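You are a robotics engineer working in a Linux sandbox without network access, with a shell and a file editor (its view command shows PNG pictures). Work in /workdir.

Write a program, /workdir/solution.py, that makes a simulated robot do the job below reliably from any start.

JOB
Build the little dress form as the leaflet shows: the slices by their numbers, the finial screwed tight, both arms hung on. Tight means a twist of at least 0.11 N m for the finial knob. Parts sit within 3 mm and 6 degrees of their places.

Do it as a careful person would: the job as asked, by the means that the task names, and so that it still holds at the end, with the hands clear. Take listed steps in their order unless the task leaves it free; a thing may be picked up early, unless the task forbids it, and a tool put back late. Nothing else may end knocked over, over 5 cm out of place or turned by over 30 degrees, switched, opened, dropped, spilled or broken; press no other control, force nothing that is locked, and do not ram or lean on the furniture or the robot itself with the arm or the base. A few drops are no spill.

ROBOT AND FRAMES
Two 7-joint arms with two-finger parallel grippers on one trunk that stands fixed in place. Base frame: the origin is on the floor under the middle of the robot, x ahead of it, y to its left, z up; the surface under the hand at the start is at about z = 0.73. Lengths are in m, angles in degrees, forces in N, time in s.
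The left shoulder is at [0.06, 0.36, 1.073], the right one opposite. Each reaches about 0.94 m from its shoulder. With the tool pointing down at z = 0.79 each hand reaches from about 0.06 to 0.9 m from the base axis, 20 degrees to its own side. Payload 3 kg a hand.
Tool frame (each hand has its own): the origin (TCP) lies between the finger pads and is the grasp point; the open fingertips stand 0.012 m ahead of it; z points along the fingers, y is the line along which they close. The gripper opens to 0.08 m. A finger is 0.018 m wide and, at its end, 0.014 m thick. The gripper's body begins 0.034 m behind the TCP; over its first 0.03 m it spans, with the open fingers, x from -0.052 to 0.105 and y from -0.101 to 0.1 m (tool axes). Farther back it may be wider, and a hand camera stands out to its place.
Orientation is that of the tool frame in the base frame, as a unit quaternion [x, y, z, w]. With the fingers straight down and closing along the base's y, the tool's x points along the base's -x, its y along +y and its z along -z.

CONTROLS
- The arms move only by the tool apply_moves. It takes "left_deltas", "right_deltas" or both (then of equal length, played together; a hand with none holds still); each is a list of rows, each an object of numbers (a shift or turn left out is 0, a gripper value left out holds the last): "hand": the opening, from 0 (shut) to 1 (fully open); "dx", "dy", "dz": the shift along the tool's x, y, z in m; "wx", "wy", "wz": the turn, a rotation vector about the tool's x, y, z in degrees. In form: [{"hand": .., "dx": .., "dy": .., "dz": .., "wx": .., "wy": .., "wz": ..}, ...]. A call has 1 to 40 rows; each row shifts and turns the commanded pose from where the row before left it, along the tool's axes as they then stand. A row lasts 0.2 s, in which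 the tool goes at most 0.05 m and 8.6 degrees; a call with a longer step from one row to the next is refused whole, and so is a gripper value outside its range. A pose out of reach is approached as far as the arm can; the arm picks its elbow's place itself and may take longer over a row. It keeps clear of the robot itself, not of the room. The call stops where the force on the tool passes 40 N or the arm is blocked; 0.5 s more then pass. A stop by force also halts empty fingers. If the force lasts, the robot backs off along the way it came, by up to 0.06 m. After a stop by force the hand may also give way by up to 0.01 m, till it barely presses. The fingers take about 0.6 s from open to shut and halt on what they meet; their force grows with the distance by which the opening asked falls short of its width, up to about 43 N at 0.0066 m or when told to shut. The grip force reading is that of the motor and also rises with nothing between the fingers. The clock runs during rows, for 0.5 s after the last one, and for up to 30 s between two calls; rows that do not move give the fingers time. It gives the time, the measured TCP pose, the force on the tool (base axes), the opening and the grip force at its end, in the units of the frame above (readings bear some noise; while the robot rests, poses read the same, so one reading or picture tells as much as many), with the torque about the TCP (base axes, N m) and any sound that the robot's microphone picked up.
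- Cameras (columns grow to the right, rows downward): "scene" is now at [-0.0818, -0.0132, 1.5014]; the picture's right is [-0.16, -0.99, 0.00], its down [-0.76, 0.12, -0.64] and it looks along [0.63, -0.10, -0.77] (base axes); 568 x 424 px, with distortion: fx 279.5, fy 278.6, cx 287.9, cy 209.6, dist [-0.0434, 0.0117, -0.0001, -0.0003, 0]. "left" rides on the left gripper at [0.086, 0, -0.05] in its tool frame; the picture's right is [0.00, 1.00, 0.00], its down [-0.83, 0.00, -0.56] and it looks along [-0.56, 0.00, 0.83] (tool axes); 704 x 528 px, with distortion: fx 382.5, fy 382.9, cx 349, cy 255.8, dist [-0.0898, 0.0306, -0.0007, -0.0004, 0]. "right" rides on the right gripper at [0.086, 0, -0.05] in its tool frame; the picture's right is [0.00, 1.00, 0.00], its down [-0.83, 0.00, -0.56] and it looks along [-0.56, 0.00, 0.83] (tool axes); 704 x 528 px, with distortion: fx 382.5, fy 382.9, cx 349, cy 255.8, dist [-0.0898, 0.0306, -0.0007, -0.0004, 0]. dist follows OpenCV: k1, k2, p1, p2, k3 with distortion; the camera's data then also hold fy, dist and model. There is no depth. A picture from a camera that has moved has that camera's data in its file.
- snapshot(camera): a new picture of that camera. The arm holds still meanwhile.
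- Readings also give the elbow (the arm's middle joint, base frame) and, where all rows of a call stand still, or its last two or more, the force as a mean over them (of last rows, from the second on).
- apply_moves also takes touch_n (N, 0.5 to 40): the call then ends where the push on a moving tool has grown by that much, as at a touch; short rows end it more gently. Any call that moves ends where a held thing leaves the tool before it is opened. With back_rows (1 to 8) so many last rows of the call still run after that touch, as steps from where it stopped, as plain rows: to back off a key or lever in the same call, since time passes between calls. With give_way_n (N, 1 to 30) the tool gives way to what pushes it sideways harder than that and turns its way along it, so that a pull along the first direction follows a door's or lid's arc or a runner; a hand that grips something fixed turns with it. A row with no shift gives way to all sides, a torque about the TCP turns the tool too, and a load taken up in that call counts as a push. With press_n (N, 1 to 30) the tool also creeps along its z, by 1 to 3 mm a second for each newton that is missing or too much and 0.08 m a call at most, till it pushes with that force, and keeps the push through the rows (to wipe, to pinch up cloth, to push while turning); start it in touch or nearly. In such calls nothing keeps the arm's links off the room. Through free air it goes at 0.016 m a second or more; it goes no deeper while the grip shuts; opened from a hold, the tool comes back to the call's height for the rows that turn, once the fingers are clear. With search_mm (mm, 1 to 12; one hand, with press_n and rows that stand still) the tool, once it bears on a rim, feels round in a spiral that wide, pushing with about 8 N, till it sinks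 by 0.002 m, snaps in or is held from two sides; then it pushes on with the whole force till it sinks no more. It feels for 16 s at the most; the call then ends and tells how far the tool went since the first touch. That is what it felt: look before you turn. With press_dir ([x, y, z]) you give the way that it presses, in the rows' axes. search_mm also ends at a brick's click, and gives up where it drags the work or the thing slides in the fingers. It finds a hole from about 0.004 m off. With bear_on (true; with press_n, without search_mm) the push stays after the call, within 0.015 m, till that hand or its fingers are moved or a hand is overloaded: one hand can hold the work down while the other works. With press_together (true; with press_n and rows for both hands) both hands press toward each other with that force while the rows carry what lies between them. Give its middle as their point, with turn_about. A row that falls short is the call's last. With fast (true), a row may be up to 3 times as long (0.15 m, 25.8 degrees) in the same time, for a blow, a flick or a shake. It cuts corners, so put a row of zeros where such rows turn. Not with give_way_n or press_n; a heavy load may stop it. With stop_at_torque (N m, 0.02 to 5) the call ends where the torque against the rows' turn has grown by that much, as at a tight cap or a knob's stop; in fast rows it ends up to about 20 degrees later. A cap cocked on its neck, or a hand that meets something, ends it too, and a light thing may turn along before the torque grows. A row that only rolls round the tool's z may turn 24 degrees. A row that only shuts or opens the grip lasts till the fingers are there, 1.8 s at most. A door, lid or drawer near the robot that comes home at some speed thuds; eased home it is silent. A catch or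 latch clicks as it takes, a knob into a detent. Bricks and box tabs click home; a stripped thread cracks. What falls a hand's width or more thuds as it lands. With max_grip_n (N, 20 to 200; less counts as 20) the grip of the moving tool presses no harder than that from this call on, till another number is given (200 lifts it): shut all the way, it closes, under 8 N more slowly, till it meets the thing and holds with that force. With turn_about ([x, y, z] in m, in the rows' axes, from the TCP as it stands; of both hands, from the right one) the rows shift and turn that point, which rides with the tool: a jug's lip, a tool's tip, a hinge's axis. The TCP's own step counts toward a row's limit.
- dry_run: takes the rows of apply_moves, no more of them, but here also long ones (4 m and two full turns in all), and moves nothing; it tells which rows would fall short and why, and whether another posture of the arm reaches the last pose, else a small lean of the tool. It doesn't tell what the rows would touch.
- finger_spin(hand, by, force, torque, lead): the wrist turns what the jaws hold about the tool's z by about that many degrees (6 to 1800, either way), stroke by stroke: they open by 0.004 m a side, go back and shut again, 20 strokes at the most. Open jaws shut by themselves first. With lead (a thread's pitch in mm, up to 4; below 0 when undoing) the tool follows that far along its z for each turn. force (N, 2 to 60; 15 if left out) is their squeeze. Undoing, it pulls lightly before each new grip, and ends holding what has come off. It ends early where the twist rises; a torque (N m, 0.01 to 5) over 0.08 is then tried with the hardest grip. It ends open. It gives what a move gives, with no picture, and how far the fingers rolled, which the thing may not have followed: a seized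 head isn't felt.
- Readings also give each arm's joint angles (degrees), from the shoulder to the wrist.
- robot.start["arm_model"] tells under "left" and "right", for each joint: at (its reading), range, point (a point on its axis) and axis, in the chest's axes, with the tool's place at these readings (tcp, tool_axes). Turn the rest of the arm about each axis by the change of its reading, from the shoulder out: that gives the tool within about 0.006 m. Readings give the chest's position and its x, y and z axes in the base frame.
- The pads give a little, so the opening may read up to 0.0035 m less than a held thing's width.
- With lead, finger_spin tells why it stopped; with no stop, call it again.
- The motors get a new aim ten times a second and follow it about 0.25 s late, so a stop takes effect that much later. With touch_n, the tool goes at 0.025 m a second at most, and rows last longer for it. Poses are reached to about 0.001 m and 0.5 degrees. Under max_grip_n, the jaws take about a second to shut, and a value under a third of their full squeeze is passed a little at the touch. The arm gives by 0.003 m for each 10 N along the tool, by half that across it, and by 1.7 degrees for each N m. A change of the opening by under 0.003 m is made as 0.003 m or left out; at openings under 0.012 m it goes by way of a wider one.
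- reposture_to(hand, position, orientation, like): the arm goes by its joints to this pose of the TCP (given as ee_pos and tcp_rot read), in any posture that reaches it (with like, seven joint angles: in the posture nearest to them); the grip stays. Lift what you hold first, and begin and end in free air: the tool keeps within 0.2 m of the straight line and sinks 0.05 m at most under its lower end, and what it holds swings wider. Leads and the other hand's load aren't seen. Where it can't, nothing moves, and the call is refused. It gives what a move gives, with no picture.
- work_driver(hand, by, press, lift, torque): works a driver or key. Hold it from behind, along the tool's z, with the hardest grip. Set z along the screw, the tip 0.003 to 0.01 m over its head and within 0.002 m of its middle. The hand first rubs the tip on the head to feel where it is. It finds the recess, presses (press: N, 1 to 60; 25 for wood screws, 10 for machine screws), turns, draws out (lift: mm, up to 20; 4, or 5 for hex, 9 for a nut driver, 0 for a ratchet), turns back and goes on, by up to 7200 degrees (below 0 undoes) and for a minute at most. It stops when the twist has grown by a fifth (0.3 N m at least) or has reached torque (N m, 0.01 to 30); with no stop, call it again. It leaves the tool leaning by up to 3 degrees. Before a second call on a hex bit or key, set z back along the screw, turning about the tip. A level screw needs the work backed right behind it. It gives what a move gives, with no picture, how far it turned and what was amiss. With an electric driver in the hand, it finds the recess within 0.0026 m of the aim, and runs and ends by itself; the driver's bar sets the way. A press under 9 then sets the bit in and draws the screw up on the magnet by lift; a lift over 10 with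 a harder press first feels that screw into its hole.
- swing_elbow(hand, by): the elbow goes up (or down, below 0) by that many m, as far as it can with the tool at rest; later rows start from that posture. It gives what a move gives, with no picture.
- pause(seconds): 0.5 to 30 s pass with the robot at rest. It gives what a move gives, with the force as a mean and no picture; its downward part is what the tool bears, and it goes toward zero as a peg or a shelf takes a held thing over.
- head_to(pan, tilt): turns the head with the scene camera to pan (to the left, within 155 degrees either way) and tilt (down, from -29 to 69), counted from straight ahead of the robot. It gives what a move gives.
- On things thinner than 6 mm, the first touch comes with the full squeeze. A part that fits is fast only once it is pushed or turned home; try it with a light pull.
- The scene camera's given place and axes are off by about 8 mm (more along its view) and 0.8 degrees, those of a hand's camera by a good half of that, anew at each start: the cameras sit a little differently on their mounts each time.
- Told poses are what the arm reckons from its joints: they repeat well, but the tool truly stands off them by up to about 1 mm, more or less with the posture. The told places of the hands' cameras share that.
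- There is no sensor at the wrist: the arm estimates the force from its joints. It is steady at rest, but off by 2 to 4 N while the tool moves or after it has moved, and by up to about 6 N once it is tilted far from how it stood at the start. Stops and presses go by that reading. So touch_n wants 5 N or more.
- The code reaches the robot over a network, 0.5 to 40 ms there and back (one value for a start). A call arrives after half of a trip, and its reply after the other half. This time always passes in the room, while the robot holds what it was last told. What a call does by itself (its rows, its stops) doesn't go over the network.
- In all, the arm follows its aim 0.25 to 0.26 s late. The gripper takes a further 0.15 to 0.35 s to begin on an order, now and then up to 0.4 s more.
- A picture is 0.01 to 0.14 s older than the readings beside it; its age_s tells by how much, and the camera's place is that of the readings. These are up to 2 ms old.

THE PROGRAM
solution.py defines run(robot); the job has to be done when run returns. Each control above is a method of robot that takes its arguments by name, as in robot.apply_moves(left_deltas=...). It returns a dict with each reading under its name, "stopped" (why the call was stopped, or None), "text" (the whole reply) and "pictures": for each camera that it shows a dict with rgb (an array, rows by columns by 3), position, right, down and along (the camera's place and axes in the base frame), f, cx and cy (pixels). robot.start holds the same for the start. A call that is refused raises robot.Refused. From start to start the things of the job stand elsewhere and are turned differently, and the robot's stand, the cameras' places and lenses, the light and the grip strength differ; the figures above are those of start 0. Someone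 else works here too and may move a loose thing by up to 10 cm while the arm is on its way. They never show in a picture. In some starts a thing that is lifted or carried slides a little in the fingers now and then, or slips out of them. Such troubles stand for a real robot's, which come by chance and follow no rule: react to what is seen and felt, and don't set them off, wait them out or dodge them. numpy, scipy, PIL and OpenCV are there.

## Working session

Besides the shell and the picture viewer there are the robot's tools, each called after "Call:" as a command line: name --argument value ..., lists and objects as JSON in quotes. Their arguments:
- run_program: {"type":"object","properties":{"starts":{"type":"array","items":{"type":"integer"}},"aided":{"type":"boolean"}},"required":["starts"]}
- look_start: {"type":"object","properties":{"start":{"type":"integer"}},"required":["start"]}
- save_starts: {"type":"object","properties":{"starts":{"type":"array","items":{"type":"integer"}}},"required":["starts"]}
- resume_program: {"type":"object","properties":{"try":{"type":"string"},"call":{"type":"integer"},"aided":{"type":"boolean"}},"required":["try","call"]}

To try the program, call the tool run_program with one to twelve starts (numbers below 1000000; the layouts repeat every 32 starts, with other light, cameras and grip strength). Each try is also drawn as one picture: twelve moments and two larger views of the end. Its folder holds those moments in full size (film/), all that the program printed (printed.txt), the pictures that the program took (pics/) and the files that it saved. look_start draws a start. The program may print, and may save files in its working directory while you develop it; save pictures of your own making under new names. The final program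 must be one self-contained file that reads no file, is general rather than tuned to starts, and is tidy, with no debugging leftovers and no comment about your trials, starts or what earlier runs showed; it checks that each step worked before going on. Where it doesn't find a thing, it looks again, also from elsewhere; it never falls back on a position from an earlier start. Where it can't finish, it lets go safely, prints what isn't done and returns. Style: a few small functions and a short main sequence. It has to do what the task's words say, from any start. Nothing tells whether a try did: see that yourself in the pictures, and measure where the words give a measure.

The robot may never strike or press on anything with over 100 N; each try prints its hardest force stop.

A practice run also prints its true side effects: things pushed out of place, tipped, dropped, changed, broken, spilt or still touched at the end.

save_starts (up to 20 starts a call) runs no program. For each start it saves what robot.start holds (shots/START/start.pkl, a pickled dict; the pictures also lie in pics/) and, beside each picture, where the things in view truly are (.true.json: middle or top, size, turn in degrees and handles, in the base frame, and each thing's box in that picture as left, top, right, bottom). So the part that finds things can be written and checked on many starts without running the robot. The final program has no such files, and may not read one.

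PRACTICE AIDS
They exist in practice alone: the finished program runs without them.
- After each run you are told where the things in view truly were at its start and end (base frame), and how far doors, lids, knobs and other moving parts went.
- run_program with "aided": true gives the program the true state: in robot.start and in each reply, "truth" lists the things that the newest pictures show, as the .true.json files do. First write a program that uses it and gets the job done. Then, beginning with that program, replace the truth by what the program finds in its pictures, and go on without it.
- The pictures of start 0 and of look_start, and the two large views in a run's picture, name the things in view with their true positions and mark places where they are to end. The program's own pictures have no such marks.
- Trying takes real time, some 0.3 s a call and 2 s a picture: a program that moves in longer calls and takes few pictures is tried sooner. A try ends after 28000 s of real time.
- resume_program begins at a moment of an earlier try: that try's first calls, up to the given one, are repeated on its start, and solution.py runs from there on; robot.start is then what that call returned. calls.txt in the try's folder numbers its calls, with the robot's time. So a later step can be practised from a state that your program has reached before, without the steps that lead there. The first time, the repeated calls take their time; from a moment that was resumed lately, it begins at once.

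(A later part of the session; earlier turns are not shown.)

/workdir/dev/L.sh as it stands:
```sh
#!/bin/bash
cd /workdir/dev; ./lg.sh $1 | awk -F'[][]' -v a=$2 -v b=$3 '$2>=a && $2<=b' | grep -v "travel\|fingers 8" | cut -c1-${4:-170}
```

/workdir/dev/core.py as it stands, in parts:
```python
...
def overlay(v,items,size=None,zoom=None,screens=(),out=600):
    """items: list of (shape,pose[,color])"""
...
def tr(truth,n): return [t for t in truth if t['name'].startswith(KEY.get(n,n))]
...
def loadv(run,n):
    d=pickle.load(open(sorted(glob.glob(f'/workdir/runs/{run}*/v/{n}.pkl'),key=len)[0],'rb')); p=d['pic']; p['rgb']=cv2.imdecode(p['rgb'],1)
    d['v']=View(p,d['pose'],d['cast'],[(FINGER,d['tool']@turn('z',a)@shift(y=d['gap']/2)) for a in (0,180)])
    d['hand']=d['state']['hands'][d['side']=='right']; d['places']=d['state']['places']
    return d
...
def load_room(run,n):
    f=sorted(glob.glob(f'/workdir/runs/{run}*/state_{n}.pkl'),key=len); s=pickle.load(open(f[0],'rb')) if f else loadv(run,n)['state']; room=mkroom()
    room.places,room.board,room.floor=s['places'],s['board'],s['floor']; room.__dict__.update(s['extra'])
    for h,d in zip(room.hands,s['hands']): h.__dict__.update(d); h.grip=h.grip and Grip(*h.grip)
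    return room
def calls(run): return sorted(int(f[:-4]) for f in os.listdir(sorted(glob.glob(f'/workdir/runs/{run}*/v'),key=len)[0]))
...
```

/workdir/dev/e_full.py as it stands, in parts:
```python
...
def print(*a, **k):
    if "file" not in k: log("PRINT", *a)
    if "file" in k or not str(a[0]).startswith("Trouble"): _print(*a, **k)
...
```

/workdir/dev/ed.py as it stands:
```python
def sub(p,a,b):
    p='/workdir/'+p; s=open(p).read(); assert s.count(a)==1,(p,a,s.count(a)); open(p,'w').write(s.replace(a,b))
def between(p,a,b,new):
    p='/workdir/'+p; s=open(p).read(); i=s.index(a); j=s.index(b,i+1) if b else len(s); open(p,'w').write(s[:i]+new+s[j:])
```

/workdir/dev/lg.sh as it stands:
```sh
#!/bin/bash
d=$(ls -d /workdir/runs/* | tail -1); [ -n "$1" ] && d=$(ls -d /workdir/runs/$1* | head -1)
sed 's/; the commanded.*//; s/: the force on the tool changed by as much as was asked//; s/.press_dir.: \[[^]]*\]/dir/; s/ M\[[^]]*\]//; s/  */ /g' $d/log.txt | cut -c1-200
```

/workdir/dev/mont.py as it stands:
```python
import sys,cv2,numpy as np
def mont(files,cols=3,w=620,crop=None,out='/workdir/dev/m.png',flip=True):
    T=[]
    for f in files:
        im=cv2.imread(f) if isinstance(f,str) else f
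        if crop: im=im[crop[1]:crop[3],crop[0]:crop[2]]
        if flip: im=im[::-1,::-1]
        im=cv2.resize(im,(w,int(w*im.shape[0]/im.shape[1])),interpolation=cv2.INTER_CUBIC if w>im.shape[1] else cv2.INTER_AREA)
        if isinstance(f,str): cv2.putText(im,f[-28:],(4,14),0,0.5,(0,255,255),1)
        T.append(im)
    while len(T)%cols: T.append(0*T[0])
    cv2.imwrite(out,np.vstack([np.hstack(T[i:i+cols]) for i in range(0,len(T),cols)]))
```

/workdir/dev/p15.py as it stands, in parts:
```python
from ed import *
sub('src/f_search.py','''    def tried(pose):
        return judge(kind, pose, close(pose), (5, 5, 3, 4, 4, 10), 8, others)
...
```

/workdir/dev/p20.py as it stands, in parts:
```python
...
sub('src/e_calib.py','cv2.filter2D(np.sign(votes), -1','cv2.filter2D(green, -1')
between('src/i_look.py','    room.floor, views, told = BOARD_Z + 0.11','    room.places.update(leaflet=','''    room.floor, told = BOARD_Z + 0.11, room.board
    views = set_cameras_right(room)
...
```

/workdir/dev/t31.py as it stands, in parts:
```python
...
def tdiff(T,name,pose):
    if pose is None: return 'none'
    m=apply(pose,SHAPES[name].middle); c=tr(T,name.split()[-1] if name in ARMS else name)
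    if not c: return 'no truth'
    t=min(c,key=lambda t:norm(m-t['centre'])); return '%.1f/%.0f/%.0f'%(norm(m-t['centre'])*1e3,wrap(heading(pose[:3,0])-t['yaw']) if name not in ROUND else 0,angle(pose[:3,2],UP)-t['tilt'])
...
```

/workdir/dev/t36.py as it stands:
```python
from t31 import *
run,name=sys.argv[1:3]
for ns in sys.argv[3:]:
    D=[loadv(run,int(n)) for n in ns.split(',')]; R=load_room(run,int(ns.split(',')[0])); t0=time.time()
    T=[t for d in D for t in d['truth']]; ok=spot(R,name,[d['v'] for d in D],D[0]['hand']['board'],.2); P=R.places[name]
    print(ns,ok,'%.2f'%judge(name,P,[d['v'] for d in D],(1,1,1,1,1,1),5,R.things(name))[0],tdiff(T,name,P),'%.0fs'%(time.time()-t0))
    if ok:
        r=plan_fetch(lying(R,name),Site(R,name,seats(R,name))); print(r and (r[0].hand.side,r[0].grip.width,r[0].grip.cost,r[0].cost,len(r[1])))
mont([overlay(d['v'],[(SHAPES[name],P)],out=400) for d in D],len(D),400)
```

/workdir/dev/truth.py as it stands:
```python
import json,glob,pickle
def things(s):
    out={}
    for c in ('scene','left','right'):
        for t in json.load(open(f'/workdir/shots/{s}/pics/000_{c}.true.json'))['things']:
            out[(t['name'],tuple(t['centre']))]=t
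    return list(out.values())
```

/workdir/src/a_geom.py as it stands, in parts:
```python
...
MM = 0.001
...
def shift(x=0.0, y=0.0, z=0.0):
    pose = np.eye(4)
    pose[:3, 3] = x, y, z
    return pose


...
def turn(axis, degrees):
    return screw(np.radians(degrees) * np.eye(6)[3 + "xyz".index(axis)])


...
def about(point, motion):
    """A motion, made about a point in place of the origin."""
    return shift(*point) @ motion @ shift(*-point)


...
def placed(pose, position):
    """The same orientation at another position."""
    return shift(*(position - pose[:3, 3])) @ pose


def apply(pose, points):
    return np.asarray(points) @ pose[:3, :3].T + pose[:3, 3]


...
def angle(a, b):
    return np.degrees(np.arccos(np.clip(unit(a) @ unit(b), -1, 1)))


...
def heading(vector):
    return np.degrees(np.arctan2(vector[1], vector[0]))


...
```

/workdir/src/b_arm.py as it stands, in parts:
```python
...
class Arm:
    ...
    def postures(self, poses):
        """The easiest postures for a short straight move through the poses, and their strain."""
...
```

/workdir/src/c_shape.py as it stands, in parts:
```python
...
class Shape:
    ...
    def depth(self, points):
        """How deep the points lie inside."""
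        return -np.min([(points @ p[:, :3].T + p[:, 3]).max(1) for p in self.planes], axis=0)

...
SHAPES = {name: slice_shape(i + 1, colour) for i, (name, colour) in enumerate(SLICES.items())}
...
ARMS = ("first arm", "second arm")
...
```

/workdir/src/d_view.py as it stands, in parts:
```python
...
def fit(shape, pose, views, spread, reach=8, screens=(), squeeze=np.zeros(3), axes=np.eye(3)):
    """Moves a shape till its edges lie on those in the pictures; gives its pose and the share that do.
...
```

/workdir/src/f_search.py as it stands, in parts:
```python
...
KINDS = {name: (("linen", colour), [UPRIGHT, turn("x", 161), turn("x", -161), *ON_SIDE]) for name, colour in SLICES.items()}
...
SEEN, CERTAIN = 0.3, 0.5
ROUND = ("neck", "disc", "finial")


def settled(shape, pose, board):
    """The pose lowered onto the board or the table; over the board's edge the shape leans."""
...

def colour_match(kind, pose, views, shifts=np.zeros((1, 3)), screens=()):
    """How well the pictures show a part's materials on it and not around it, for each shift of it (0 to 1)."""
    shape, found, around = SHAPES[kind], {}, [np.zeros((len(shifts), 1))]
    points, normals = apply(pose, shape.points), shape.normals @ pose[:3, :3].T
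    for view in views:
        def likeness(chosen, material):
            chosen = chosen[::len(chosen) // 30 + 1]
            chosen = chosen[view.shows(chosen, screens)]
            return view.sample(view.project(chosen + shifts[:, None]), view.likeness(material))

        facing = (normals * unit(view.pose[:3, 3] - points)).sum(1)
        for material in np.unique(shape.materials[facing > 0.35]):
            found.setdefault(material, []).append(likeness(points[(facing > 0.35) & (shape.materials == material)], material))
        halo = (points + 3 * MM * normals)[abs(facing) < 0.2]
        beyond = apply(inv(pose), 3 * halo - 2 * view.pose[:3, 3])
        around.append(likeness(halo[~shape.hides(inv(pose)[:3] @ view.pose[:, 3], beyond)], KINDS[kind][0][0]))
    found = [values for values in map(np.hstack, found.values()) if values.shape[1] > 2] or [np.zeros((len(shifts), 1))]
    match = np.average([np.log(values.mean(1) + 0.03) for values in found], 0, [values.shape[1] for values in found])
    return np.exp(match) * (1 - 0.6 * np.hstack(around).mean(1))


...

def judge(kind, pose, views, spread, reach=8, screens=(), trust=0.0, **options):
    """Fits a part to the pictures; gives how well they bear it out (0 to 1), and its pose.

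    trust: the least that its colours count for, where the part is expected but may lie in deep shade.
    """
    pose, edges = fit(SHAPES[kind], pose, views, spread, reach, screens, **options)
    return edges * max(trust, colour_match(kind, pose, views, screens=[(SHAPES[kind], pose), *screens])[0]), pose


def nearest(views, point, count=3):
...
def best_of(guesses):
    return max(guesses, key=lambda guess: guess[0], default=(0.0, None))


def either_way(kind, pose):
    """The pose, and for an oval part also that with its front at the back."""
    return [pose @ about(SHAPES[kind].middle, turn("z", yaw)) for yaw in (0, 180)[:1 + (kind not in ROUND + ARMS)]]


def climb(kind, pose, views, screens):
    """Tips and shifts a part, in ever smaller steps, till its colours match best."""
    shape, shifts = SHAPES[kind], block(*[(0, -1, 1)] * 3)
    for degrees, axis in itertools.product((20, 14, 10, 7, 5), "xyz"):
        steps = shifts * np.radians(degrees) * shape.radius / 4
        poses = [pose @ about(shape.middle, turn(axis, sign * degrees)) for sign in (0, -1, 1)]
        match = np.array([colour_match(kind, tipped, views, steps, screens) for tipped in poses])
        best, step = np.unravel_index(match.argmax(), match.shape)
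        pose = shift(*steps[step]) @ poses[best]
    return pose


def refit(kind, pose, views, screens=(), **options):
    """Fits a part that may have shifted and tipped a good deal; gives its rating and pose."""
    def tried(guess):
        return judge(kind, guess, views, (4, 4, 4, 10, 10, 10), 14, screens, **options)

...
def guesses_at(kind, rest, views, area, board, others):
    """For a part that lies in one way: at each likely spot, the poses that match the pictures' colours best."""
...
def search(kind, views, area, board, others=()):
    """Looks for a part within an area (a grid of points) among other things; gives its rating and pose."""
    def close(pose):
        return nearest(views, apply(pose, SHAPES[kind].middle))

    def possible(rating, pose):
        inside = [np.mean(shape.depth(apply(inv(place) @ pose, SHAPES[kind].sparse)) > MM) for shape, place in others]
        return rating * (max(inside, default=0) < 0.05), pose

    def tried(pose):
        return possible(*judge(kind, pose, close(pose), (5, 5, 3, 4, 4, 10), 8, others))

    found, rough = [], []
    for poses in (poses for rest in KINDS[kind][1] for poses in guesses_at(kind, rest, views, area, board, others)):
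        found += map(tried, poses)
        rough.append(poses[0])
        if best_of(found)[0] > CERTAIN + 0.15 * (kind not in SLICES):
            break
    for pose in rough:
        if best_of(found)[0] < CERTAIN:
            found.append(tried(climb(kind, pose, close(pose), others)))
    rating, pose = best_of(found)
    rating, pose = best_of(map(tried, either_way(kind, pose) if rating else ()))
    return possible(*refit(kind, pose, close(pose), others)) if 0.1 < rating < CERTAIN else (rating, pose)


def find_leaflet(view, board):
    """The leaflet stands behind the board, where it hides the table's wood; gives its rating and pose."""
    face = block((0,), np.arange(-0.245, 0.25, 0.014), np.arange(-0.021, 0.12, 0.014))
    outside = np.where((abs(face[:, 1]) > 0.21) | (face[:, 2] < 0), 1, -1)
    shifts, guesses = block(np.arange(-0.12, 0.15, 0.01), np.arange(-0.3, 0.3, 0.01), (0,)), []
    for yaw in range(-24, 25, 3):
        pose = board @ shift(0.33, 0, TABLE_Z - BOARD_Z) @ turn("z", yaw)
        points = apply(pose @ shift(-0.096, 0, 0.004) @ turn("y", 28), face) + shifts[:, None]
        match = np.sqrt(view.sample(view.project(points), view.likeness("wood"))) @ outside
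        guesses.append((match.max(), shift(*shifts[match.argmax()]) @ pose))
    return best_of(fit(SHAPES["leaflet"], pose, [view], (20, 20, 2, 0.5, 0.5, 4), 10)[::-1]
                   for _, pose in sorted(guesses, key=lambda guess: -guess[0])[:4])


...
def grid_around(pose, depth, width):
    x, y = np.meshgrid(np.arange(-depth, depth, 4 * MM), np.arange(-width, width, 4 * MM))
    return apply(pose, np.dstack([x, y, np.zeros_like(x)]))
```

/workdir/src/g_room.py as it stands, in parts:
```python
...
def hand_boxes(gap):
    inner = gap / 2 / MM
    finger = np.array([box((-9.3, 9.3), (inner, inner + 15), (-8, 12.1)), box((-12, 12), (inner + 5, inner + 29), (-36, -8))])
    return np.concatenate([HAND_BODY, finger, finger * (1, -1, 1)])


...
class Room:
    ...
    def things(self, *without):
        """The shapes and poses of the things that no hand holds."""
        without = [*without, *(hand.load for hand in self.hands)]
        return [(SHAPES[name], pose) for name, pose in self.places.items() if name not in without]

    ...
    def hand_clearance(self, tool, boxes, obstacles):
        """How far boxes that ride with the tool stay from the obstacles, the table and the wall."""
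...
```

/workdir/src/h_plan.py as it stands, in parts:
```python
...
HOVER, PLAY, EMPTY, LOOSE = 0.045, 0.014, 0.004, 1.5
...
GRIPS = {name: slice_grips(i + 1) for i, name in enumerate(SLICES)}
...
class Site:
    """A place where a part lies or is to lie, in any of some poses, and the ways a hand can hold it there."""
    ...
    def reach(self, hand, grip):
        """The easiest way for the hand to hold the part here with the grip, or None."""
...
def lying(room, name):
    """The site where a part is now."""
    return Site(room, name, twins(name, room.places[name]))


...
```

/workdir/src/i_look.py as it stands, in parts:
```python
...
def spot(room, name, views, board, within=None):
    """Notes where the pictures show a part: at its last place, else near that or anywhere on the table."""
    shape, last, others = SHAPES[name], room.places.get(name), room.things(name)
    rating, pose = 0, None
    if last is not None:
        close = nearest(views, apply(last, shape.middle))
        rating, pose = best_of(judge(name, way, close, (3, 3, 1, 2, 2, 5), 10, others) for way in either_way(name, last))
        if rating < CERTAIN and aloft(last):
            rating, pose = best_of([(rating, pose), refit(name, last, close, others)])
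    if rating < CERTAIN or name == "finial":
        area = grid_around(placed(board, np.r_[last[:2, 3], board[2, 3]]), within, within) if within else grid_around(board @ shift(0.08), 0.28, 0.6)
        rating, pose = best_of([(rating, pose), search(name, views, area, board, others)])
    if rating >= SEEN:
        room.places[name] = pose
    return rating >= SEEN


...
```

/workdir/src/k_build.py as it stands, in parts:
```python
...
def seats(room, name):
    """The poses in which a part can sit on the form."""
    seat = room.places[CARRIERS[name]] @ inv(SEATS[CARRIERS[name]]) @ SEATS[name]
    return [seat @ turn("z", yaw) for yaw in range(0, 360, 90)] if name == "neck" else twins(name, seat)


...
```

```bash
cd /workdir/dev; ./L.sh 039_start14 268 312 | grep -v "hold"
```

```text
[268] judge shoulder 0.43 [-0.58 0.09 0.21 0.03 0.04 -0.5 ] T [-0.8 0.1 -0.6] yaw 0.0 tilt 0.8/0
[268] refit shoulder 0.45 s 0.882 [-0.59 -0.03 0.33 -0.04 0.13 -0.33] T [-0.8 -0. -0.5] yaw 0.0 tilt 1.0/0
[272] judge shoulder 0.48 [-0.08 0.01 0.02 0.13 0.64 0.12] T [-0.6 0.3 -0. ] yaw -0.2 tilt 1.0/1
[272] refit shoulder 0.48 s 0.882 [-0.08 -0.01 0.04 0.18 0.88 0.14] T [-0.6 0.3 -0. ] yaw -0.1 tilt 1.2/1
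[272] judge bust 0.56 [-0.48 -1.43 0.12 0.01 0. 1.9 ] T [-0.8 -1.4 1.2] yaw 2.0 tilt 0.0/0
[273] move r {} err [-0.24 -0.52 -0.1 0.04 0.12 0.07] F[ 0.3 -0.1 0.6] gap 9.8/25
[275] judge shoulder 0.47 [ 0.02 0.02 -0.05 -0.03 0.16 0.06] T [-0.5 -0. -0.3] yaw 0.1 tilt 0.2/0
[275] refit shoulder 0.47 s 0.881 [-0.02 0.01 -0.03 -0.13 -0.16 0.18] T [-0.5 -0.1 -0.3] yaw 0.2 tilt 0.4/0
[276] move r {} err [-0.17 -0.49 -0.05 0.01 0.28 0.13] F[ 0.4 -0.1 0.5] gap 9.8/24
[277] move r {'touch_n': 6} err [ 0.03 -0.49 0.85 0.01 0.28 0.13] F[0.8 0.1 2.8] gap 9.8/25
[278] fingers 14 {} F[0.6 1.2 1.8] gap 14.0/0
[279] apply_moves stopped in row 5 (right hand)
[279] move r {'touch_n': 7} err [-0.07 -0.09 6.25 0.04 -0.13 0.04] F[0.9 0.1 2.9] gap 14.0/0
[280] move r {} err [ 0. -0.2 -0.9 -0. -0. 0. ] F[1.1 0.8 1.4] gap 14.0/0
[280] HEIGHT [-0.1 -0.3 5.4]
[281] fingers 26 {} F[0.2 0.9 1.9] gap 26.0/0
[282] move r {} err [ 0.03 0.41 -1.05 0.04 -0.13 0.04] F[ 0.9 0.8 -0.2] gap 26.0/0
[285] refit shoulder 0.47 s 1.000 [ 0.83 -3.24 9.54 -1.8 0.16 0.08] T [-0.4 -2.8 2.8] yaw 0.1 tilt 1.8/0
[288] refit shoulder 0.55 s 1.000 [ 1.44 -0.71 6.99 -0.13 0.69 -0.08] T [ 0.2 -0.3 0.3] yaw -0.1 tilt 0.7/0
[291] refit shoulder 0.51 s 1.000 [ 1.45 -0.67 6.87 -0.06 0.8 -0.12] T [ 0.2 -0.2 0.1] yaw -0.1 tilt 0.8/0
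[291] SEATED shoulder False
[291] PRINT Trouble: the shoulder did not go into its place
[293] HUNT shoulder
[300] judge shoulder 0.51 [-0.1 0.12 0.09 0.37 -0.47 0.1 ] T [ 0.1 -0.1 0.2] yaw -0.0 tilt 0.4/0
[300] judge shoulder 0.35 [-1.25 0.36 -0.08 0.46 0.14 0.02] T [-1. 0.1 0.1] yaw 179.9 tilt 1.0/0
[300] TAKE shoulder left w12 tilt 0 cost 0.01
[306] judge shoulder 0.57 [ 0.61 0.22 0.62 -0.21 -0.76 0.36] T [0.7 0.1 0.8] yaw 0.4 tilt 0.4/0
[306] judge shoulder 0.21 [-0.72 0.01 0.01 -0.4 -0.23 -0.47] T [-0.6 -0.1 0.2] yaw 179.5 tilt 0.1/0
[307] fingers 26 {} F[ 0.4 -1.5 0.7] gap 26.3/0
[308] move l {} err [ 0.18 -0.07 0.1 0.25 -0.02 -0.02] F[ 0.8 -1.1 0.2] gap 26.3/0
[309] move l {'touch_n': 8} err [-0.02 0.13 0.3 0.17 -0.09 -0.02] F[ 0.8 -1.4 2.8] gap 26.3/0
[310] fingers 0 {'max_grip_n': 30} F[ 0.6 -1.3 2.9] gap 9.8/25
[311] move l {} err [-0.42 0.13 -0.4 0.17 -0.09 -0.02] F[ 0.6 -0.4 1.7] gap 9.8/25
```

```bash
cd /workdir/dev; ./L.sh 039_start11 420 481 | grep -v "hold"; python3 -c "
from core import *
print([c for c in calls('039_start11') if 420<c<500])"
```

```text
[420] refit neck 0.41 s 1.000 [-0.13 -0.75 0.11 0.29 0.11 1.61] T [ 0.4 -0.1 0.8] yaw 1.4 tilt 0.3/0
[420] SEATED neck True
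[420] MARK done real 982
[420] STEP ['mounting the disc'] t 633
[420] TAKE disc right w29 tilt -0 cost 0.05
[427] judge disc 0.75 [-0.81 0.18 -0.4 -0.94 0.68 -0.18] T [-0.6 0.3 0.4] yaw 89.7 tilt 1.2/0
[428] fingers 43 {} F[ 1. -0.2 1.1] gap 42.8/0
[429] move r {} err [-0.39 -0.13 0.2 -0.12 -0.18 -0.29] F[ 0.1 -1.2 -0.3] gap 42.8/0
[430] move r {'touch_n': 8} err [ 0.11 0.17 0.2 -0.08 -0.03 -0.29] F[-0.6 -1. -1.2] gap 42.8/0
[431] fingers 0 {'max_grip_n': 30} F[-0.8 -0.9 -1.2] gap 27.9/23
[432] move r {} err [-0.29 -0.33 -0.2 -0.08 -0.03 -0.29] F[ 0. -0.2 -0.7] gap 27.9/24
[434] judge disc 0.66 [-0.04 0.15 0.12 0.35 0.16 0. ] T [0. 0.1 0. ] yaw 149.8 tilt 0.8/1
[434] refit disc 0.66 s 0.986 [ 0.08 0.39 -0.04 0.83 0.48 -0.06] T [ 0.2 0.3 -0.1] yaw 149.7 tilt 0.6/1
[436] reposture_to heard: thud | stopped (right hand): the held thing left the tool
[436] ASSUME FAIL from [ 55.5 1. 0.4 147.5 -0.8 17.5 -0.7] want [ 35.8 -10.7 -0. 115.9 0. 59.8 1.9] got [ 49.3 -3.7 -1.3 135.6 -3.8 31.8 3.3] stopped stopped (right hand)
[436] PRINT Trouble: the right arm did not get to its posture
[438] fingers 0 {} F[ 1. -0.1 1.1] gap 0.0/19
[439] HUNT disc
[449] judge disc 0.00 [-4.06 -0.62 -0.11 0.11 -0.02 0.15] T [ 23. -41.3 4.2] yaw 141.9 tilt 16.4/0
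[449] search disc 0.84 T [0.3 0.4 1.2] yaw 94.4 tilt 3.9/0
[450] HUNT disc
[457] judge disc 0.77 [ 0.03 0.02 -0.12 -0.42 -0.37 0.09] T [0.3 0.4 1.1] yaw 94.6 tilt 4.4/0
[457] PRINT Trouble: no grip is found for the disc
[471] judge shoulder 0.54 [-1.45 -0.17 -0.33 -0.04 0.43 0.15] T [-0.8 0. 0.4] yaw -0.0 tilt 0.4/0
[471] HUNT disc
[479] judge disc 0.80 [-0.14 0.11 -0.04 -0.39 -0.2 -0.18] T [0.2 0.5 1. ] yaw 94.4 tilt 4.9/0
[479] PRINT Trouble: no grip is found for the disc
[427, 434, 446, 449, 454, 457, 466, 471, 476, 479, 488, 493, 499]
```

```bash
cd /workdir/dev; ./L.sh 039_start5 640 715 | grep -v "hold"; python3 -c "
from core import *
print([c for c in calls('039_start5') if 640<c<720])"
```

```text
[641] judge shoulder 0.09 [-1.96 0.97 0.96 0.01 0. -1.2 ] T [-2.5 1.7 1.8] yaw -21.2 tilt 0.0/0
[641] judge shoulder 0.09 [-0.12 1.81 0.71 0.02 -0.01 -1.87] T [-0.7 2.5 1.6] yaw -16.8 tilt 0.0/0
[641] judge shoulder 0.18 [-0.23 -0.16 -0.59 -0.05 0.02 6.26] T [-0.8 0.5 0.3] yaw -3.7 tilt 0.1/0
[641] judge shoulder 0.46 [ 1.08 -0.24 -0.51 -0.03 0.04 4.89] T [0.5 0.4 0.4] yaw -0.1 tilt 0.1/0
[641] judge shoulder 0.46 [ 1.01 -0.2 -0.44 -0.02 0.04 0.05] T [0.4 0.3 0.4] yaw 0.1 tilt 0.0/0
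[641] judge shoulder 0.46 [ 0.94 -0.17 -0.39 -0.01 0.05 -4.79] T [0.3 0.3 0.5] yaw 0.3 tilt 0.0/0
[641] judge shoulder 0.11 [-0.96 -0.39 0.45 0.01 -0.01 -3.24] T [-1.6 0.1 1.3] yaw 6.8 tilt 0.0/0
[641] judge shoulder 0.10 [-0.88 -0.13 0.48 0. -0. 1.85] T [-1.5 0.3 1.3] yaw 16.9 tilt 0.0/0
[641] judge shoulder 0.09 [-0.39 0.02 -0.17 -0.01 -0. 0.22] T [-1. 0.4 0.7] yaw 20.3 tilt 0.0/0
[641] SLACK None
[641] TAKE second arm right w22 tilt -12 cost 0.46
[649] judge second arm 0.84 [-0.35 0.91 0.14 1.62 0.59 -0.68] T [ 0.3 0.7 -0.5] yaw -0.2 tilt 3.5/3
[650] fingers 36 {} F[1.4 0.9 0.1] gap 35.8/0
[651] move r {} err [ 0.39 0.4 0.34 -0.16 -0.05 -0.08] F[ 1. 1.3 -0.3] gap 35.8/0
[652] move r {'touch_n': 8} err [ 0.39 0.75 0.52 -0.15 -0.06 -0. ] F[-1.4 0.8 0.2] gap 35.8/0
[653] fingers 0 {'max_grip_n': 30} F[-0.9 0.6 0.1] gap 17.4/20
[654] move r {} err [ 0.49 0.3 0.74 -0.16 -0.05 -0.08] F[ 0.9 0.7 -2.1] gap 17.4/20
[656] judge second arm 0.67 [ 0.27 -0.34 -0.17 -0.42 -0.22 0.68] T [ 0.3 -0.1 -0. ] yaw 0.5 tilt 3.1/2
[658] reposture_to heard: thud | stopped (right hand): the held thing left the tool
[658] ASSUME FAIL from [ 9.9 34. -24.3 71.2 26.9 80.8 -104.7] want [ 42.1 46.8 -56.9 62.2 47.3 91.4 2.3] got [ 37.1 43.8 -49.7 63.9 39.2 87.9 -13.9] stopped stopped (righ
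[658] PRINT Trouble: the right arm did not get to its posture
[660] fingers 0 {} F[-0.5 0.2 -0.9] gap 0.0/16
[661] HUNT second arm
[668] judge second arm 0.05 [-1.14 -1.99 0.03 0.74 -0.83 -1.31] T [-31.1 -13.9 41.4] yaw 10.3 tilt 13.1/79
[668] refit second arm 0.19 s 1.000 [ 8.39 0.08 -0.5 17.52 -0.03 1.52] T [-21.6 -11.8 40.9] yaw 15.8 tilt 26.2/79
[668] refit second arm 0.50 s 1.000 [ 1.54 -1.25 4.98 -4.87 11.68 2.99] T [-3.1 -9.2 16.9] yaw -95.7 tilt 78.9/79
[668] search second arm 0.50 T [-3.1 -9.2 16.9] yaw -95.7 tilt 78.9/79
[669] HUNT second arm
[676] judge second arm 0.54 [-0.46 -0.17 0.11 1.54 -0.19 0.08] T [-3.6 -9.4 17. ] yaw -95.6 tilt 78.8/79
[684] judge shoulder 0.08 [-1.14 1.16 1.09 -0. 0.01 1.24] T [-0.8 1.7 1.6] yaw -18.5 tilt 0.0/0
[684] judge shoulder 0.09 [-0.15 0.83 0.95 0.01 -0. -0.3 ] T [0.2 1.3 1.4] yaw -15.0 tilt 0.0/0
[684] judge shoulder 0.19 [-0.68 -0.2 -0.33 -0.05 0.02 6.86] T [-0.3 0.2 0.1] yaw -2.9 tilt 0.1/0
[684] judge shoulder 0.47 [ 0.01 -0.24 -0.12 -0.04 0.05 4.67] T [0.3 0.1 0.4] yaw -0.1 tilt 0.1/0
[684] judge shoulder 0.46 [-0.05 -0.21 -0.06 -0.03 0.05 -0.17] T [0.3 0.1 0.4] yaw 0.1 tilt 0.1/0
[684] judge shoulder 0.45 [-0.11 -0.18 -0.01 -0.01 0.05 -5.02] T [0.2 0.1 0.5] yaw 0.2 tilt 0.1/0
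[684] judge shoulder 0.15 [ 1.11 0.03 0.42 0.01 -0. -3.25] T [1.4 0.3 0.9] yaw 7.0 tilt 0.0/0
[684] judge shoulder 0.10 [-1.15 -0.14 0.41 -0.01 -0.01 1.31] T [-0.8 0.1 0.9] yaw 16.6 tilt 0.0/0
[684] judge shoulder 0.09 [-0.19 -0.01 -0.56 -0. -0.01 -0.01] T [ 0.2 0.2 -0.1] yaw 20.2 tilt 0.0/0
[684] SLACK None
[684] PRINT Trouble: no grip is found for the second arm
[694] judge shoulder 0.54 [-0.11 0.15 -0.22 -0.67 0.29 -0.16] T [0.2 0.3 0.2] yaw -0.2 tilt 0.7/0
[694] HUNT second arm
[704] judge second arm 0.53 [ 0.07 -0.04 -0.6 0.63 -0.14 0.13] T [-3.5 -9.4 16.4] yaw -95.5 tilt 78.7/79
[712] judge shoulder 0.08 [-1.13 0.78 0.84 -0. 0. 0.36] T [-0.8 1.1 1.2] yaw -19.7 tilt 0.0/0
[712] judge shoulder 0.08 [-0.27 1.22 1.03 -0. 0. 0.02] T [0.1 1.5 1.4] yaw -15.1 tilt 0.0/0
[712] judge shoulder 0.22 [-0.35 0.03 -0.11 -0.07 0.04 8.07] T [-0. 0.2 0.3] yaw -2.0 tilt 0.1/0
[712] judge shoulder 0.44 [ 0.02 0.05 0.04 -0.04 0.04 4.91] T [0.4 0.2 0.4] yaw -0.2 tilt 0.1/0
[712] judge shoulder 0.43 [-0.05 0.08 0.1 -0.02 0.05 0.06] T [0.3 0.2 0.5] yaw -0.0 tilt 0.1/0
[712] judge shoulder 0.44 [-0.11 0.11 0.16 -0.01 0.05 -4.78] T [0.2 0.2 0.5] yaw 0.1 tilt 0.0/0
[712] judge shoulder 0.23 [ 1.23 0.18 0.17 0.04 0.02 -5.87] T [1.6 0.2 0.5] yaw 4.1 tilt 0.0/0
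[712] judge shoulder 0.10 [-1.63 0.14 0.75 -0.01 -0. 1.7 ] T [-1.3 0.1 1.1] yaw 16.6 tilt 0.0/0
[712] judge shoulder 0.10 [ 0.1 0.29 -0.65 -0.01 -0.01 0.24] T [ 0.5 0.2 -0.3] yaw 20.2 tilt 0.0/0
[712] SLACK None
[712] PRINT Trouble: no grip is found for the second arm
[641, 649, 656, 665, 668, 673, 676, 684, 691, 694, 701, 704, 712]
```

```bash
cd /workdir/dev; cat > pv.py <<'E'
from core import *
ims=[]
for a in sys.argv[1:]:
    run,ns=a.split(':')
    for n in ns.split(','):
        d=loadv(run,int(n)); im=np.ascontiguousarray(d['v'].rgb[...,::-1]).astype(np.uint8); cv2.putText(im,n+' '+d['side'],(8,30),0,1,(255,255,255),2); ims.append(im)
mont(ims,min(3,len(ims)),600)
E
python3 pv.py 039_start11:446,449,457 039_start5:665,668,676; cat mont.py
```

```text
import sys,cv2,numpy as np
def mont(files,cols=3,w=620,crop=None,out='/workdir/dev/m.png',flip=True):
    T=[]
    for f in files:
        im=cv2.imread(f) if isinstance(f,str) else f
        if crop: im=im[crop[1]:crop[3],crop[0]:crop[2]]
        if flip: im=im[::-1,::-1]
        im=cv2.resize(im,(w,int(w*im.shape[0]/im.shape[1])),interpolation=cv2.INTER_CUBIC if w>im.shape[1] else cv2.INTER_AREA)
        if isinstance(f,str): cv2.putText(im,f[-28:],(4,14),0,0.5,(0,255,255),1)
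        T.append(im)
    while len(T)%cols: T.append(0*T[0])
    cv2.imwrite(out,np.vstack([np.hstack(T[i:i+cols]) for i in range(0,len(T),cols)]))
```

View /workdir/dev/m.png

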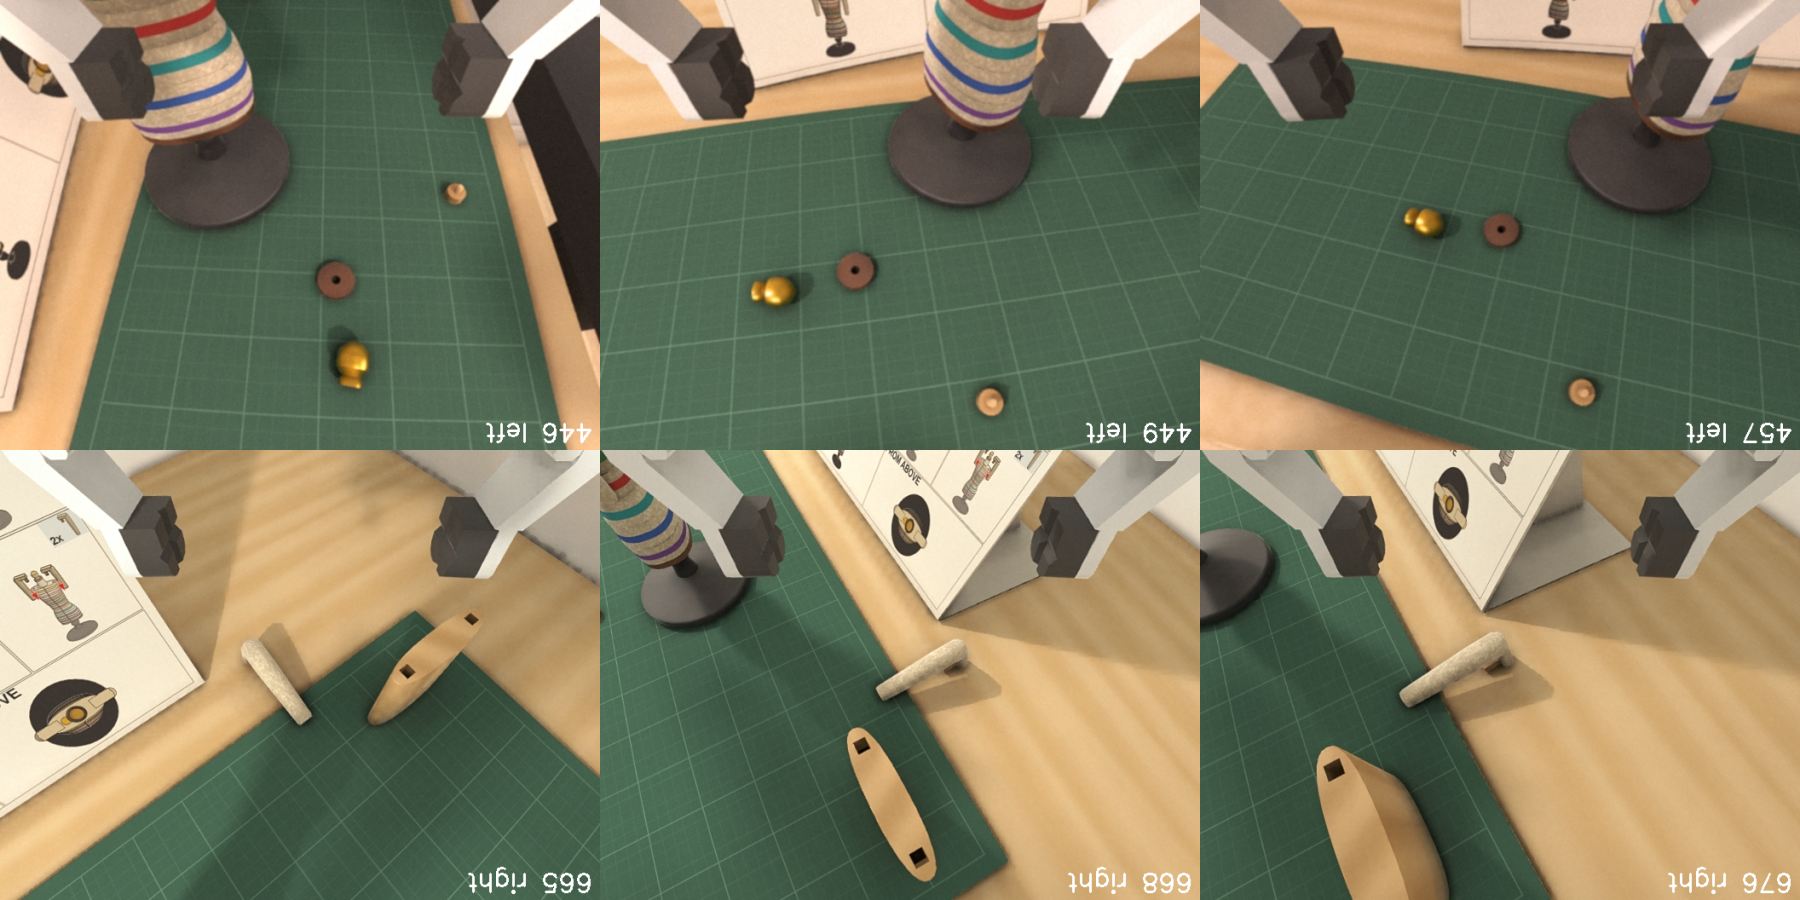

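```bash
cd /workdir/dev; sed -n 184,198p ../runs/039_start6/calls.txt | cut -c1-200; cat > t56.py <<'E'
from t15 import *
R=load_room('039_start5',684); n='second arm'; P=R.places[n]; print(P, R.places['leaflet'][:3,3], R.places['stand'][:3,3],heading(R.places['stand'][:3,0]))
S=lying(R,n); G=Site(R,n,seats(R,n))
for g in GRIPS[n]:
    for h in R.hands:
        r=S.reach(h,g); t=P@g.pose
        if t[2,2]<-.3 and abs(t[2,1])<.45: print(h.side,g.width,round(g.cost,2),t[:3,2].round(2),bool(r),bool(G.reach(h,g)),'clear %.1f %.1f'%tuple(1e3*R.hand_clearance(t,hand_boxes(g.width+PLAY),o) for o in (S.others,S.obstacles)), h.postures([t])[0] is not None)
E
python3 t56.py
```

```text
184 291.7 s apply_moves
185 292.7 s pause
186 292.8 s snapshot
187 294.1 s apply_moves
188 296.8 s apply_moves
189 298.2 s apply_moves
190 300.1 s apply_moves
191 301.0 s apply_moves
192 302.1 s apply_moves
193 303.9 s apply_moves
194 304.8 s apply_moves
195 305.8 s pause
196 305.9 s snapshot
197 312.5 s reposture_to
198 313.5 s pause
[[ 0.12 -0.16  0.98  0.83]
 [ 0.88  0.47 -0.03 -0.24]
 [-0.45  0.87  0.19  0.77]
 [ 0.    0.    0.    1.  ]] [0.96 0.04 0.73] [0.63 0.02 0.74] -90.43567659841946
```

```bash
cd /workdir/dev; cat t31.py t32.py; cat > t57.py <<'E'
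from t31 import *
import core
run,name='039_start5','second arm'
D=[loadv(run,n) for n in (665,668)]; R=load_room(run,665); V=[d['v'] for d in D]; T=[t for d in D for t in d['truth']]
print(tr(T,'arm'))
board=D[0]['hand']['board']; last=R.places[name]; others=R.things(name)
area=grid_around(placed(board,np.r_[last[:2,3],board[2,3]]),.2,.2); ims=[]
for rest in KINDS[name][1]:
    for poses in guesses_at(name,rest,V,area,board,others):
        for p in poses:
            r,q=judge(name,p,V,(5,5,3,4,4,10),8,others)
            print(rest[2,:3].round(1),'%.2f'%colour_match(name,p,V)[0],tdiff(T,name,p),'-> %.2f'%r,tdiff(T,name,q), 'e %.2f'%fit(SHAPES[name],q,V,(1,1,1,1,1,1),3)[1], 'c %.2f'%colour_match(name,q,V)[0])
            if r>.1: ims+=[overlay(v,[(SHAPES[name],p,(0,0,255)),(SHAPES[name],q)],out=300) for v in V]
mont(ims,6,300)
E
python3 t57.py
```

```text
from core import *
def tdiff(T,name,pose):
    if pose is None: return 'none'
    m=apply(pose,SHAPES[name].middle); c=tr(T,name.split()[-1] if name in ARMS else name)
    if not c: return 'no truth'
    t=min(c,key=lambda t:norm(m-t['centre'])); return '%.1f/%.0f/%.0f'%(norm(m-t['centre'])*1e3,wrap(heading(pose[:3,0])-t['yaw']) if name not in ROUND else 0,angle(pose[:3,2],UP)-t['tilt'])
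if __name__=='__main__':
  for r in sys.argv[1:]:
    if r.isdigit(): sv,V,B,T=old_survey(int(r))
    else: V,B,T=load_survey(r)
    o=[]; others=[(SHAPES['rack'],B@RACK)]+[(SHAPES[k],B@h) for k,h in HOLDERS.items()]; t0=time.time()
    for n in ['stand',*SLICES,'neck','finial']:
        q,P=search(n,V,grid_around(B@shift(.06),.3,.6),B,others); o.append('%s %.2f %s'%(n[:3],q,tdiff(T,n,P)))
        if q>SEEN: others.append((SHAPES[n],P))
    print(r,'%.0fs'%(time.time()-t0),' | '.join(o),flush=True)
from core import *
run,name=sys.argv[1:3]; I=[]
for n in map(int,sys.argv[3:]):
    d=loadv(run,n); h=d['hand']; v=d['v']
    P=d['tool']@h['hold'] if h['load']==name else d['places'][name]
    I.append(overlay(v,[(SHAPES[name],P)],out=400,size=None))
mont(I,min(4,len(I)),400)
[{'name': 'form arm', 'centre': [0.803, -0.219, 0.744], 'size': [0.044, 0.021, 0.096], 'yaw': 178.0, 'tilt': 79, 'foot_top_z': [0.713, 0.775]}, {'name': 'form arm', 'centre': [0.629, -0.025, 0.936], 'size': [0.044, 0.021, 0.096], 'yaw': -91.0, 'tilt': 3, 'foot_top_z': [0.887, 0.986]}, {'name': 'form arm', 'centre': [0.803, -0.219, 0.744], 'size': [0.044, 0.021, 0.096], 'yaw': 178.0, 'tilt': 79, 'foot_top_z': [0.713, 0.775]}, {'name': 'form arm', 'centre': [0.629, -0.025, 0.936], 'size': [0.044, 0.021, 0.096], 'yaw': -91.0, 'tilt': 3, 'foot_top_z': [0.887, 0.986]}]
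[0. 1. 0.] 0.74 13.2/-94/11 -> 0.32 12.8/-92/12 e 0.42 c 0.75
[0. 1. 0.] 0.52 8.3/-166/11 -> 0.03 10.0/-174/10 e 0.07 c 0.41
[0. 1. 0.] 0.37 168.2/158/11 -> 0.04 168.3/153/10 e 0.18 c 0.35
[0. 1. 0.] 0.40 120.6/-94/11 -> 0.18 124.8/-89/8 e 0.28 c 0.43
[0. 1. 0.] 0.30 125.7/-142/11 -> 0.02 126.9/-146/11 e 0.06 c 0.31
[0. 1. 0.] 0.33 134.0/-178/11 -> 0.01 130.4/-174/11 e 0.04 c 0.27
[0. 1. 0.] 0.37 173.9/-154/11 -> 0.05 179.6/-156/10 e 0.11 c 0.31
[ 0. -1.  0.] 0.63 17.3/-71/-9 -> 0.14 22.2/-76/-9 e 0.28 c 0.57
[ 0. -1.  0.] 0.58 12.7/86/11 -> 0.22 10.5/89/6 e 0.36 c 0.63
[ 0. -1.  0.] 0.32 22.6/2/11 -> 0.04 23.8/-0/9 e 0.12 c 0.39
[ 0. -1.  0.] 0.40 188.7/-118/11 -> 0.05 189.1/-116/10 e 0.14 c 0.36
[ 0. -1.  0.] 0.48 88.0/-58/11 -> 0.06 86.4/-54/11 e 0.12 c 0.46
[ 0. -1.  0.] 0.37 80.5/-142/11 -> 0.05 79.6/-144/10 e 0.14 c 0.36
[ 0. -1.  0.] 0.38 174.7/-58/11 -> 0.03 177.3/-64/11 e 0.08 c 0.31
[ 0. -1.  0.] 0.35 174.5/2/11 -> 0.03 176.0/10/9 e 0.06 c 0.29
[1.  0.  0.3] 0.55 42.4/-22/-6 -> 0.06 44.6/-22/-7 e 0.14 c 0.57
[1.  0.  0.3] 0.43 41.4/110/-6 -> 0.06 40.5/101/-4 e 0.14 c 0.49
[1.  0.  0.3] 0.53 33.4/-142/-6 -> 0.06 32.1/-147/-4 e 0.20 c 0.42
[1.  0.  0.3] 0.42 177.3/-178/-6 -> 0.03 174.8/170/-7 e 0.16 c 0.35
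[1.  0.  0.3] 0.40 176.8/-142/-6 -> 0.02 178.0/-126/-4 e 0.27 c 0.39
[1.  0.  0.3] 0.39 89.9/-130/-6 -> 0.04 89.1/-121/-4 e 0.10 c 0.30
[1.  0.  0.3] 0.39 91.2/-22/-6 -> 0.04 93.4/-17/-9 e 0.15 c 0.40
[1.  0.  0.3] 0.38 92.5/-178/-6 -> 0.06 93.6/-170/-5 e 0.23 c 0.37
[1.  0.  0.3] 0.26 242.4/-130/-6 -> 0.00 242.4/-130/-6 e 0.27 c 0.26
```

View /workdir/dev/m.png

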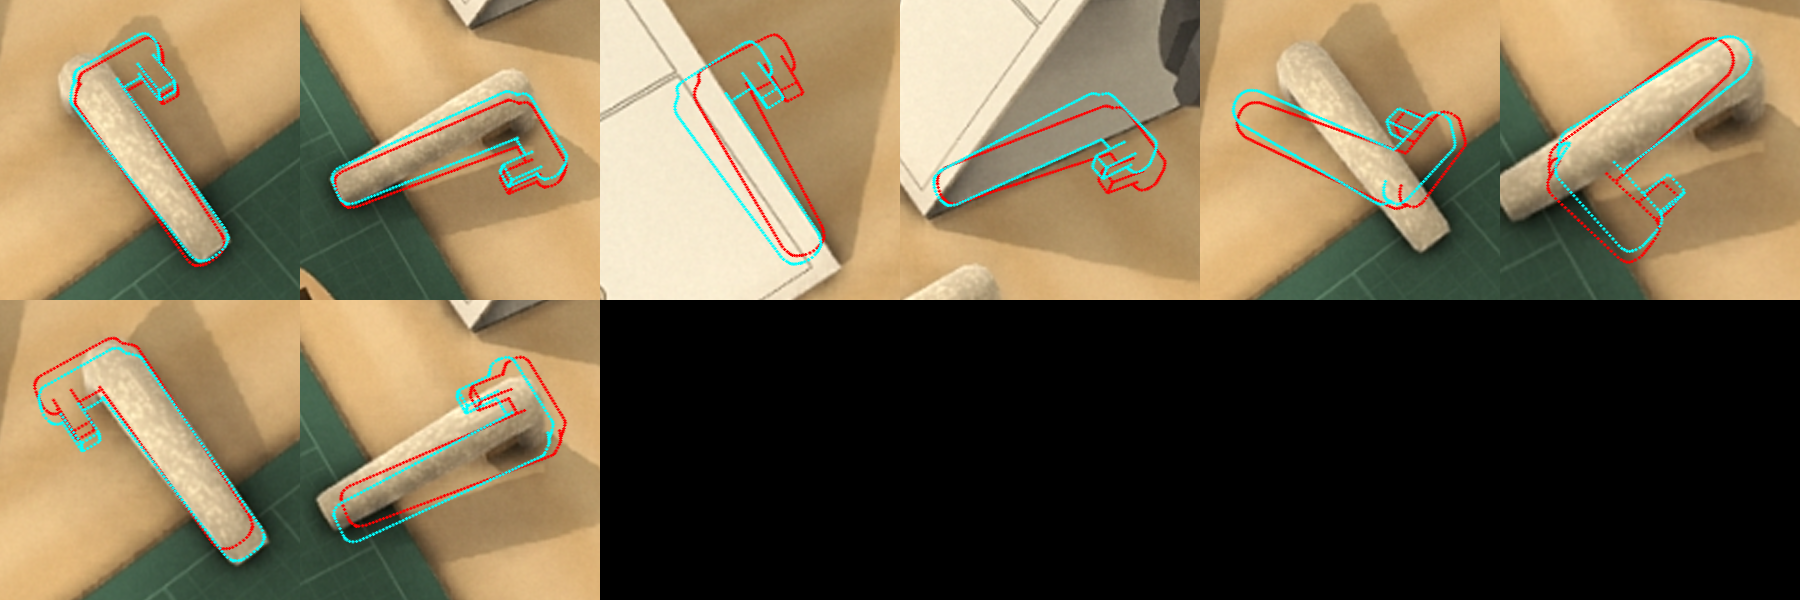

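```bash
cd /workdir/dev; cat > p21.py <<'E'
from ed import *
F='src/f_search.py'
sub(F,'''    pose, edges = fit(SHAPES[kind], pose, views, spread, reach, screens, **options)
    return edges * max(trust, colour_match(kind, pose, views, screens=[(SHAPES[kind], pose), *screens])[0]), pose
''','''    pose, edges = fit(SHAPES[kind], pose, views, spread, reach, screens, **options)
    colours = colour_match(kind, pose, views, screens=[(SHAPES[kind], pose), *screens])[0]
    return edges * max(trust, colours) * (overlap(kind, pose, screens) < 0.15), pose
''')
sub(F,'''def judge(kind''','''def overlap(kind, pose, others):
    """The greatest share of a part that would lie inside another thing."""
    points = apply(pose, SHAPES[kind].sparse)
    return max((np.mean(shape.depth(apply(inv(place), points)) > MM) for shape, place in others
                if norm(apply(place, shape.middle) - points[0]) < shape.radius + 2 * SHAPES[kind].radius), default=0)


def judge(kind''')
between(F,'def either_way(','def climb(','''def lookalikes(kind, pose):
    """The pose and those that look much the same: an oval part front to back, an arm rolled about its limb."""
    if kind in ARMS:
        return [pose @ about(LIMB, turn("z", roll)) for roll in range(0, 360, 30)]
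    return [pose @ about(SHAPES[kind].middle, turn("z", yaw)) for yaw in (0, 180)[:1 + (kind not in ROUND)]]


''')
between(F,'''    def possible(rating, pose):''','''    found, rough = [], []''','''    def tried(pose):
        rating, pose = judge(kind, pose, close(pose), (5, 5, 3, 4, 4, 10), 8, others)
        return rating * (overlap(kind, pose, others) < 0.05), pose

''')
between(F,'''    rating, pose = best_of(found)
    rating, pose = best_of(map(tried''','''def find_leaflet''','''    rating, pose = best_of(found)
    for _ in range(2):
        rating, pose = best_of(map(tried, lookalikes(kind, pose))) if rating else (0, None)
        if 0.1 < rating < CERTAIN:
            rating, pose = tried(refit(kind, pose, close(pose), others)[1])
    return rating, pose


''')
sub(F,'''ROUND = ("neck", "disc", "finial")
''','''ROUND = ("neck", "disc", "finial")
LIMB = np.array([0.0255, 0, 0])
''')
sub(F,'''def colour_match(''','''def at_rest(shape, pose, board):
    """A part that is seen nearly flat on the board or the table lies quite flat."""
    middle = apply(pose, shape.middle)
    flat = settled(shape, shift(*middle) @ turn("z", heading(pose[:3, 0])) @ shift(*-shape.middle), board)
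    return flat if angle(flat[:3, 2], pose[:3, 2]) < 7 and norm(apply(flat, shape.middle) - middle) < 3 * MM else pose


def colour_match(''')
sub('src/i_look.py','either_way(name, last)','lookalikes(name, last)')
sub('src/i_look.py','''        room.places[name] = pose
    return rating >= SEEN''','''        room.places[name] = at_rest(shape, pose, room.board) if name == "disc" else pose
    return rating >= SEEN''')
E
python3 p21.py; python3 t36.py 039_start5 "second arm" 665,668 673,676; cp m.png m2.png; python3 t36.py 039_start11 disc 446,449 454,457
```

```text
665,668 True 0.72 2.7/-58/0 22s
None
673,676 True 0.73 1.0/2/-0 1s
None
446,449 True 0.83 0.6/0/0 0s
('left', 0.0287, 0.22000000000000003, np.float64(0.023976972465307077), 0)
454,457 True 0.70 0.6/0/0 0s
('left', 0.0287, 0.22000000000000003, np.float64(0.02398157418076071), 0)
```

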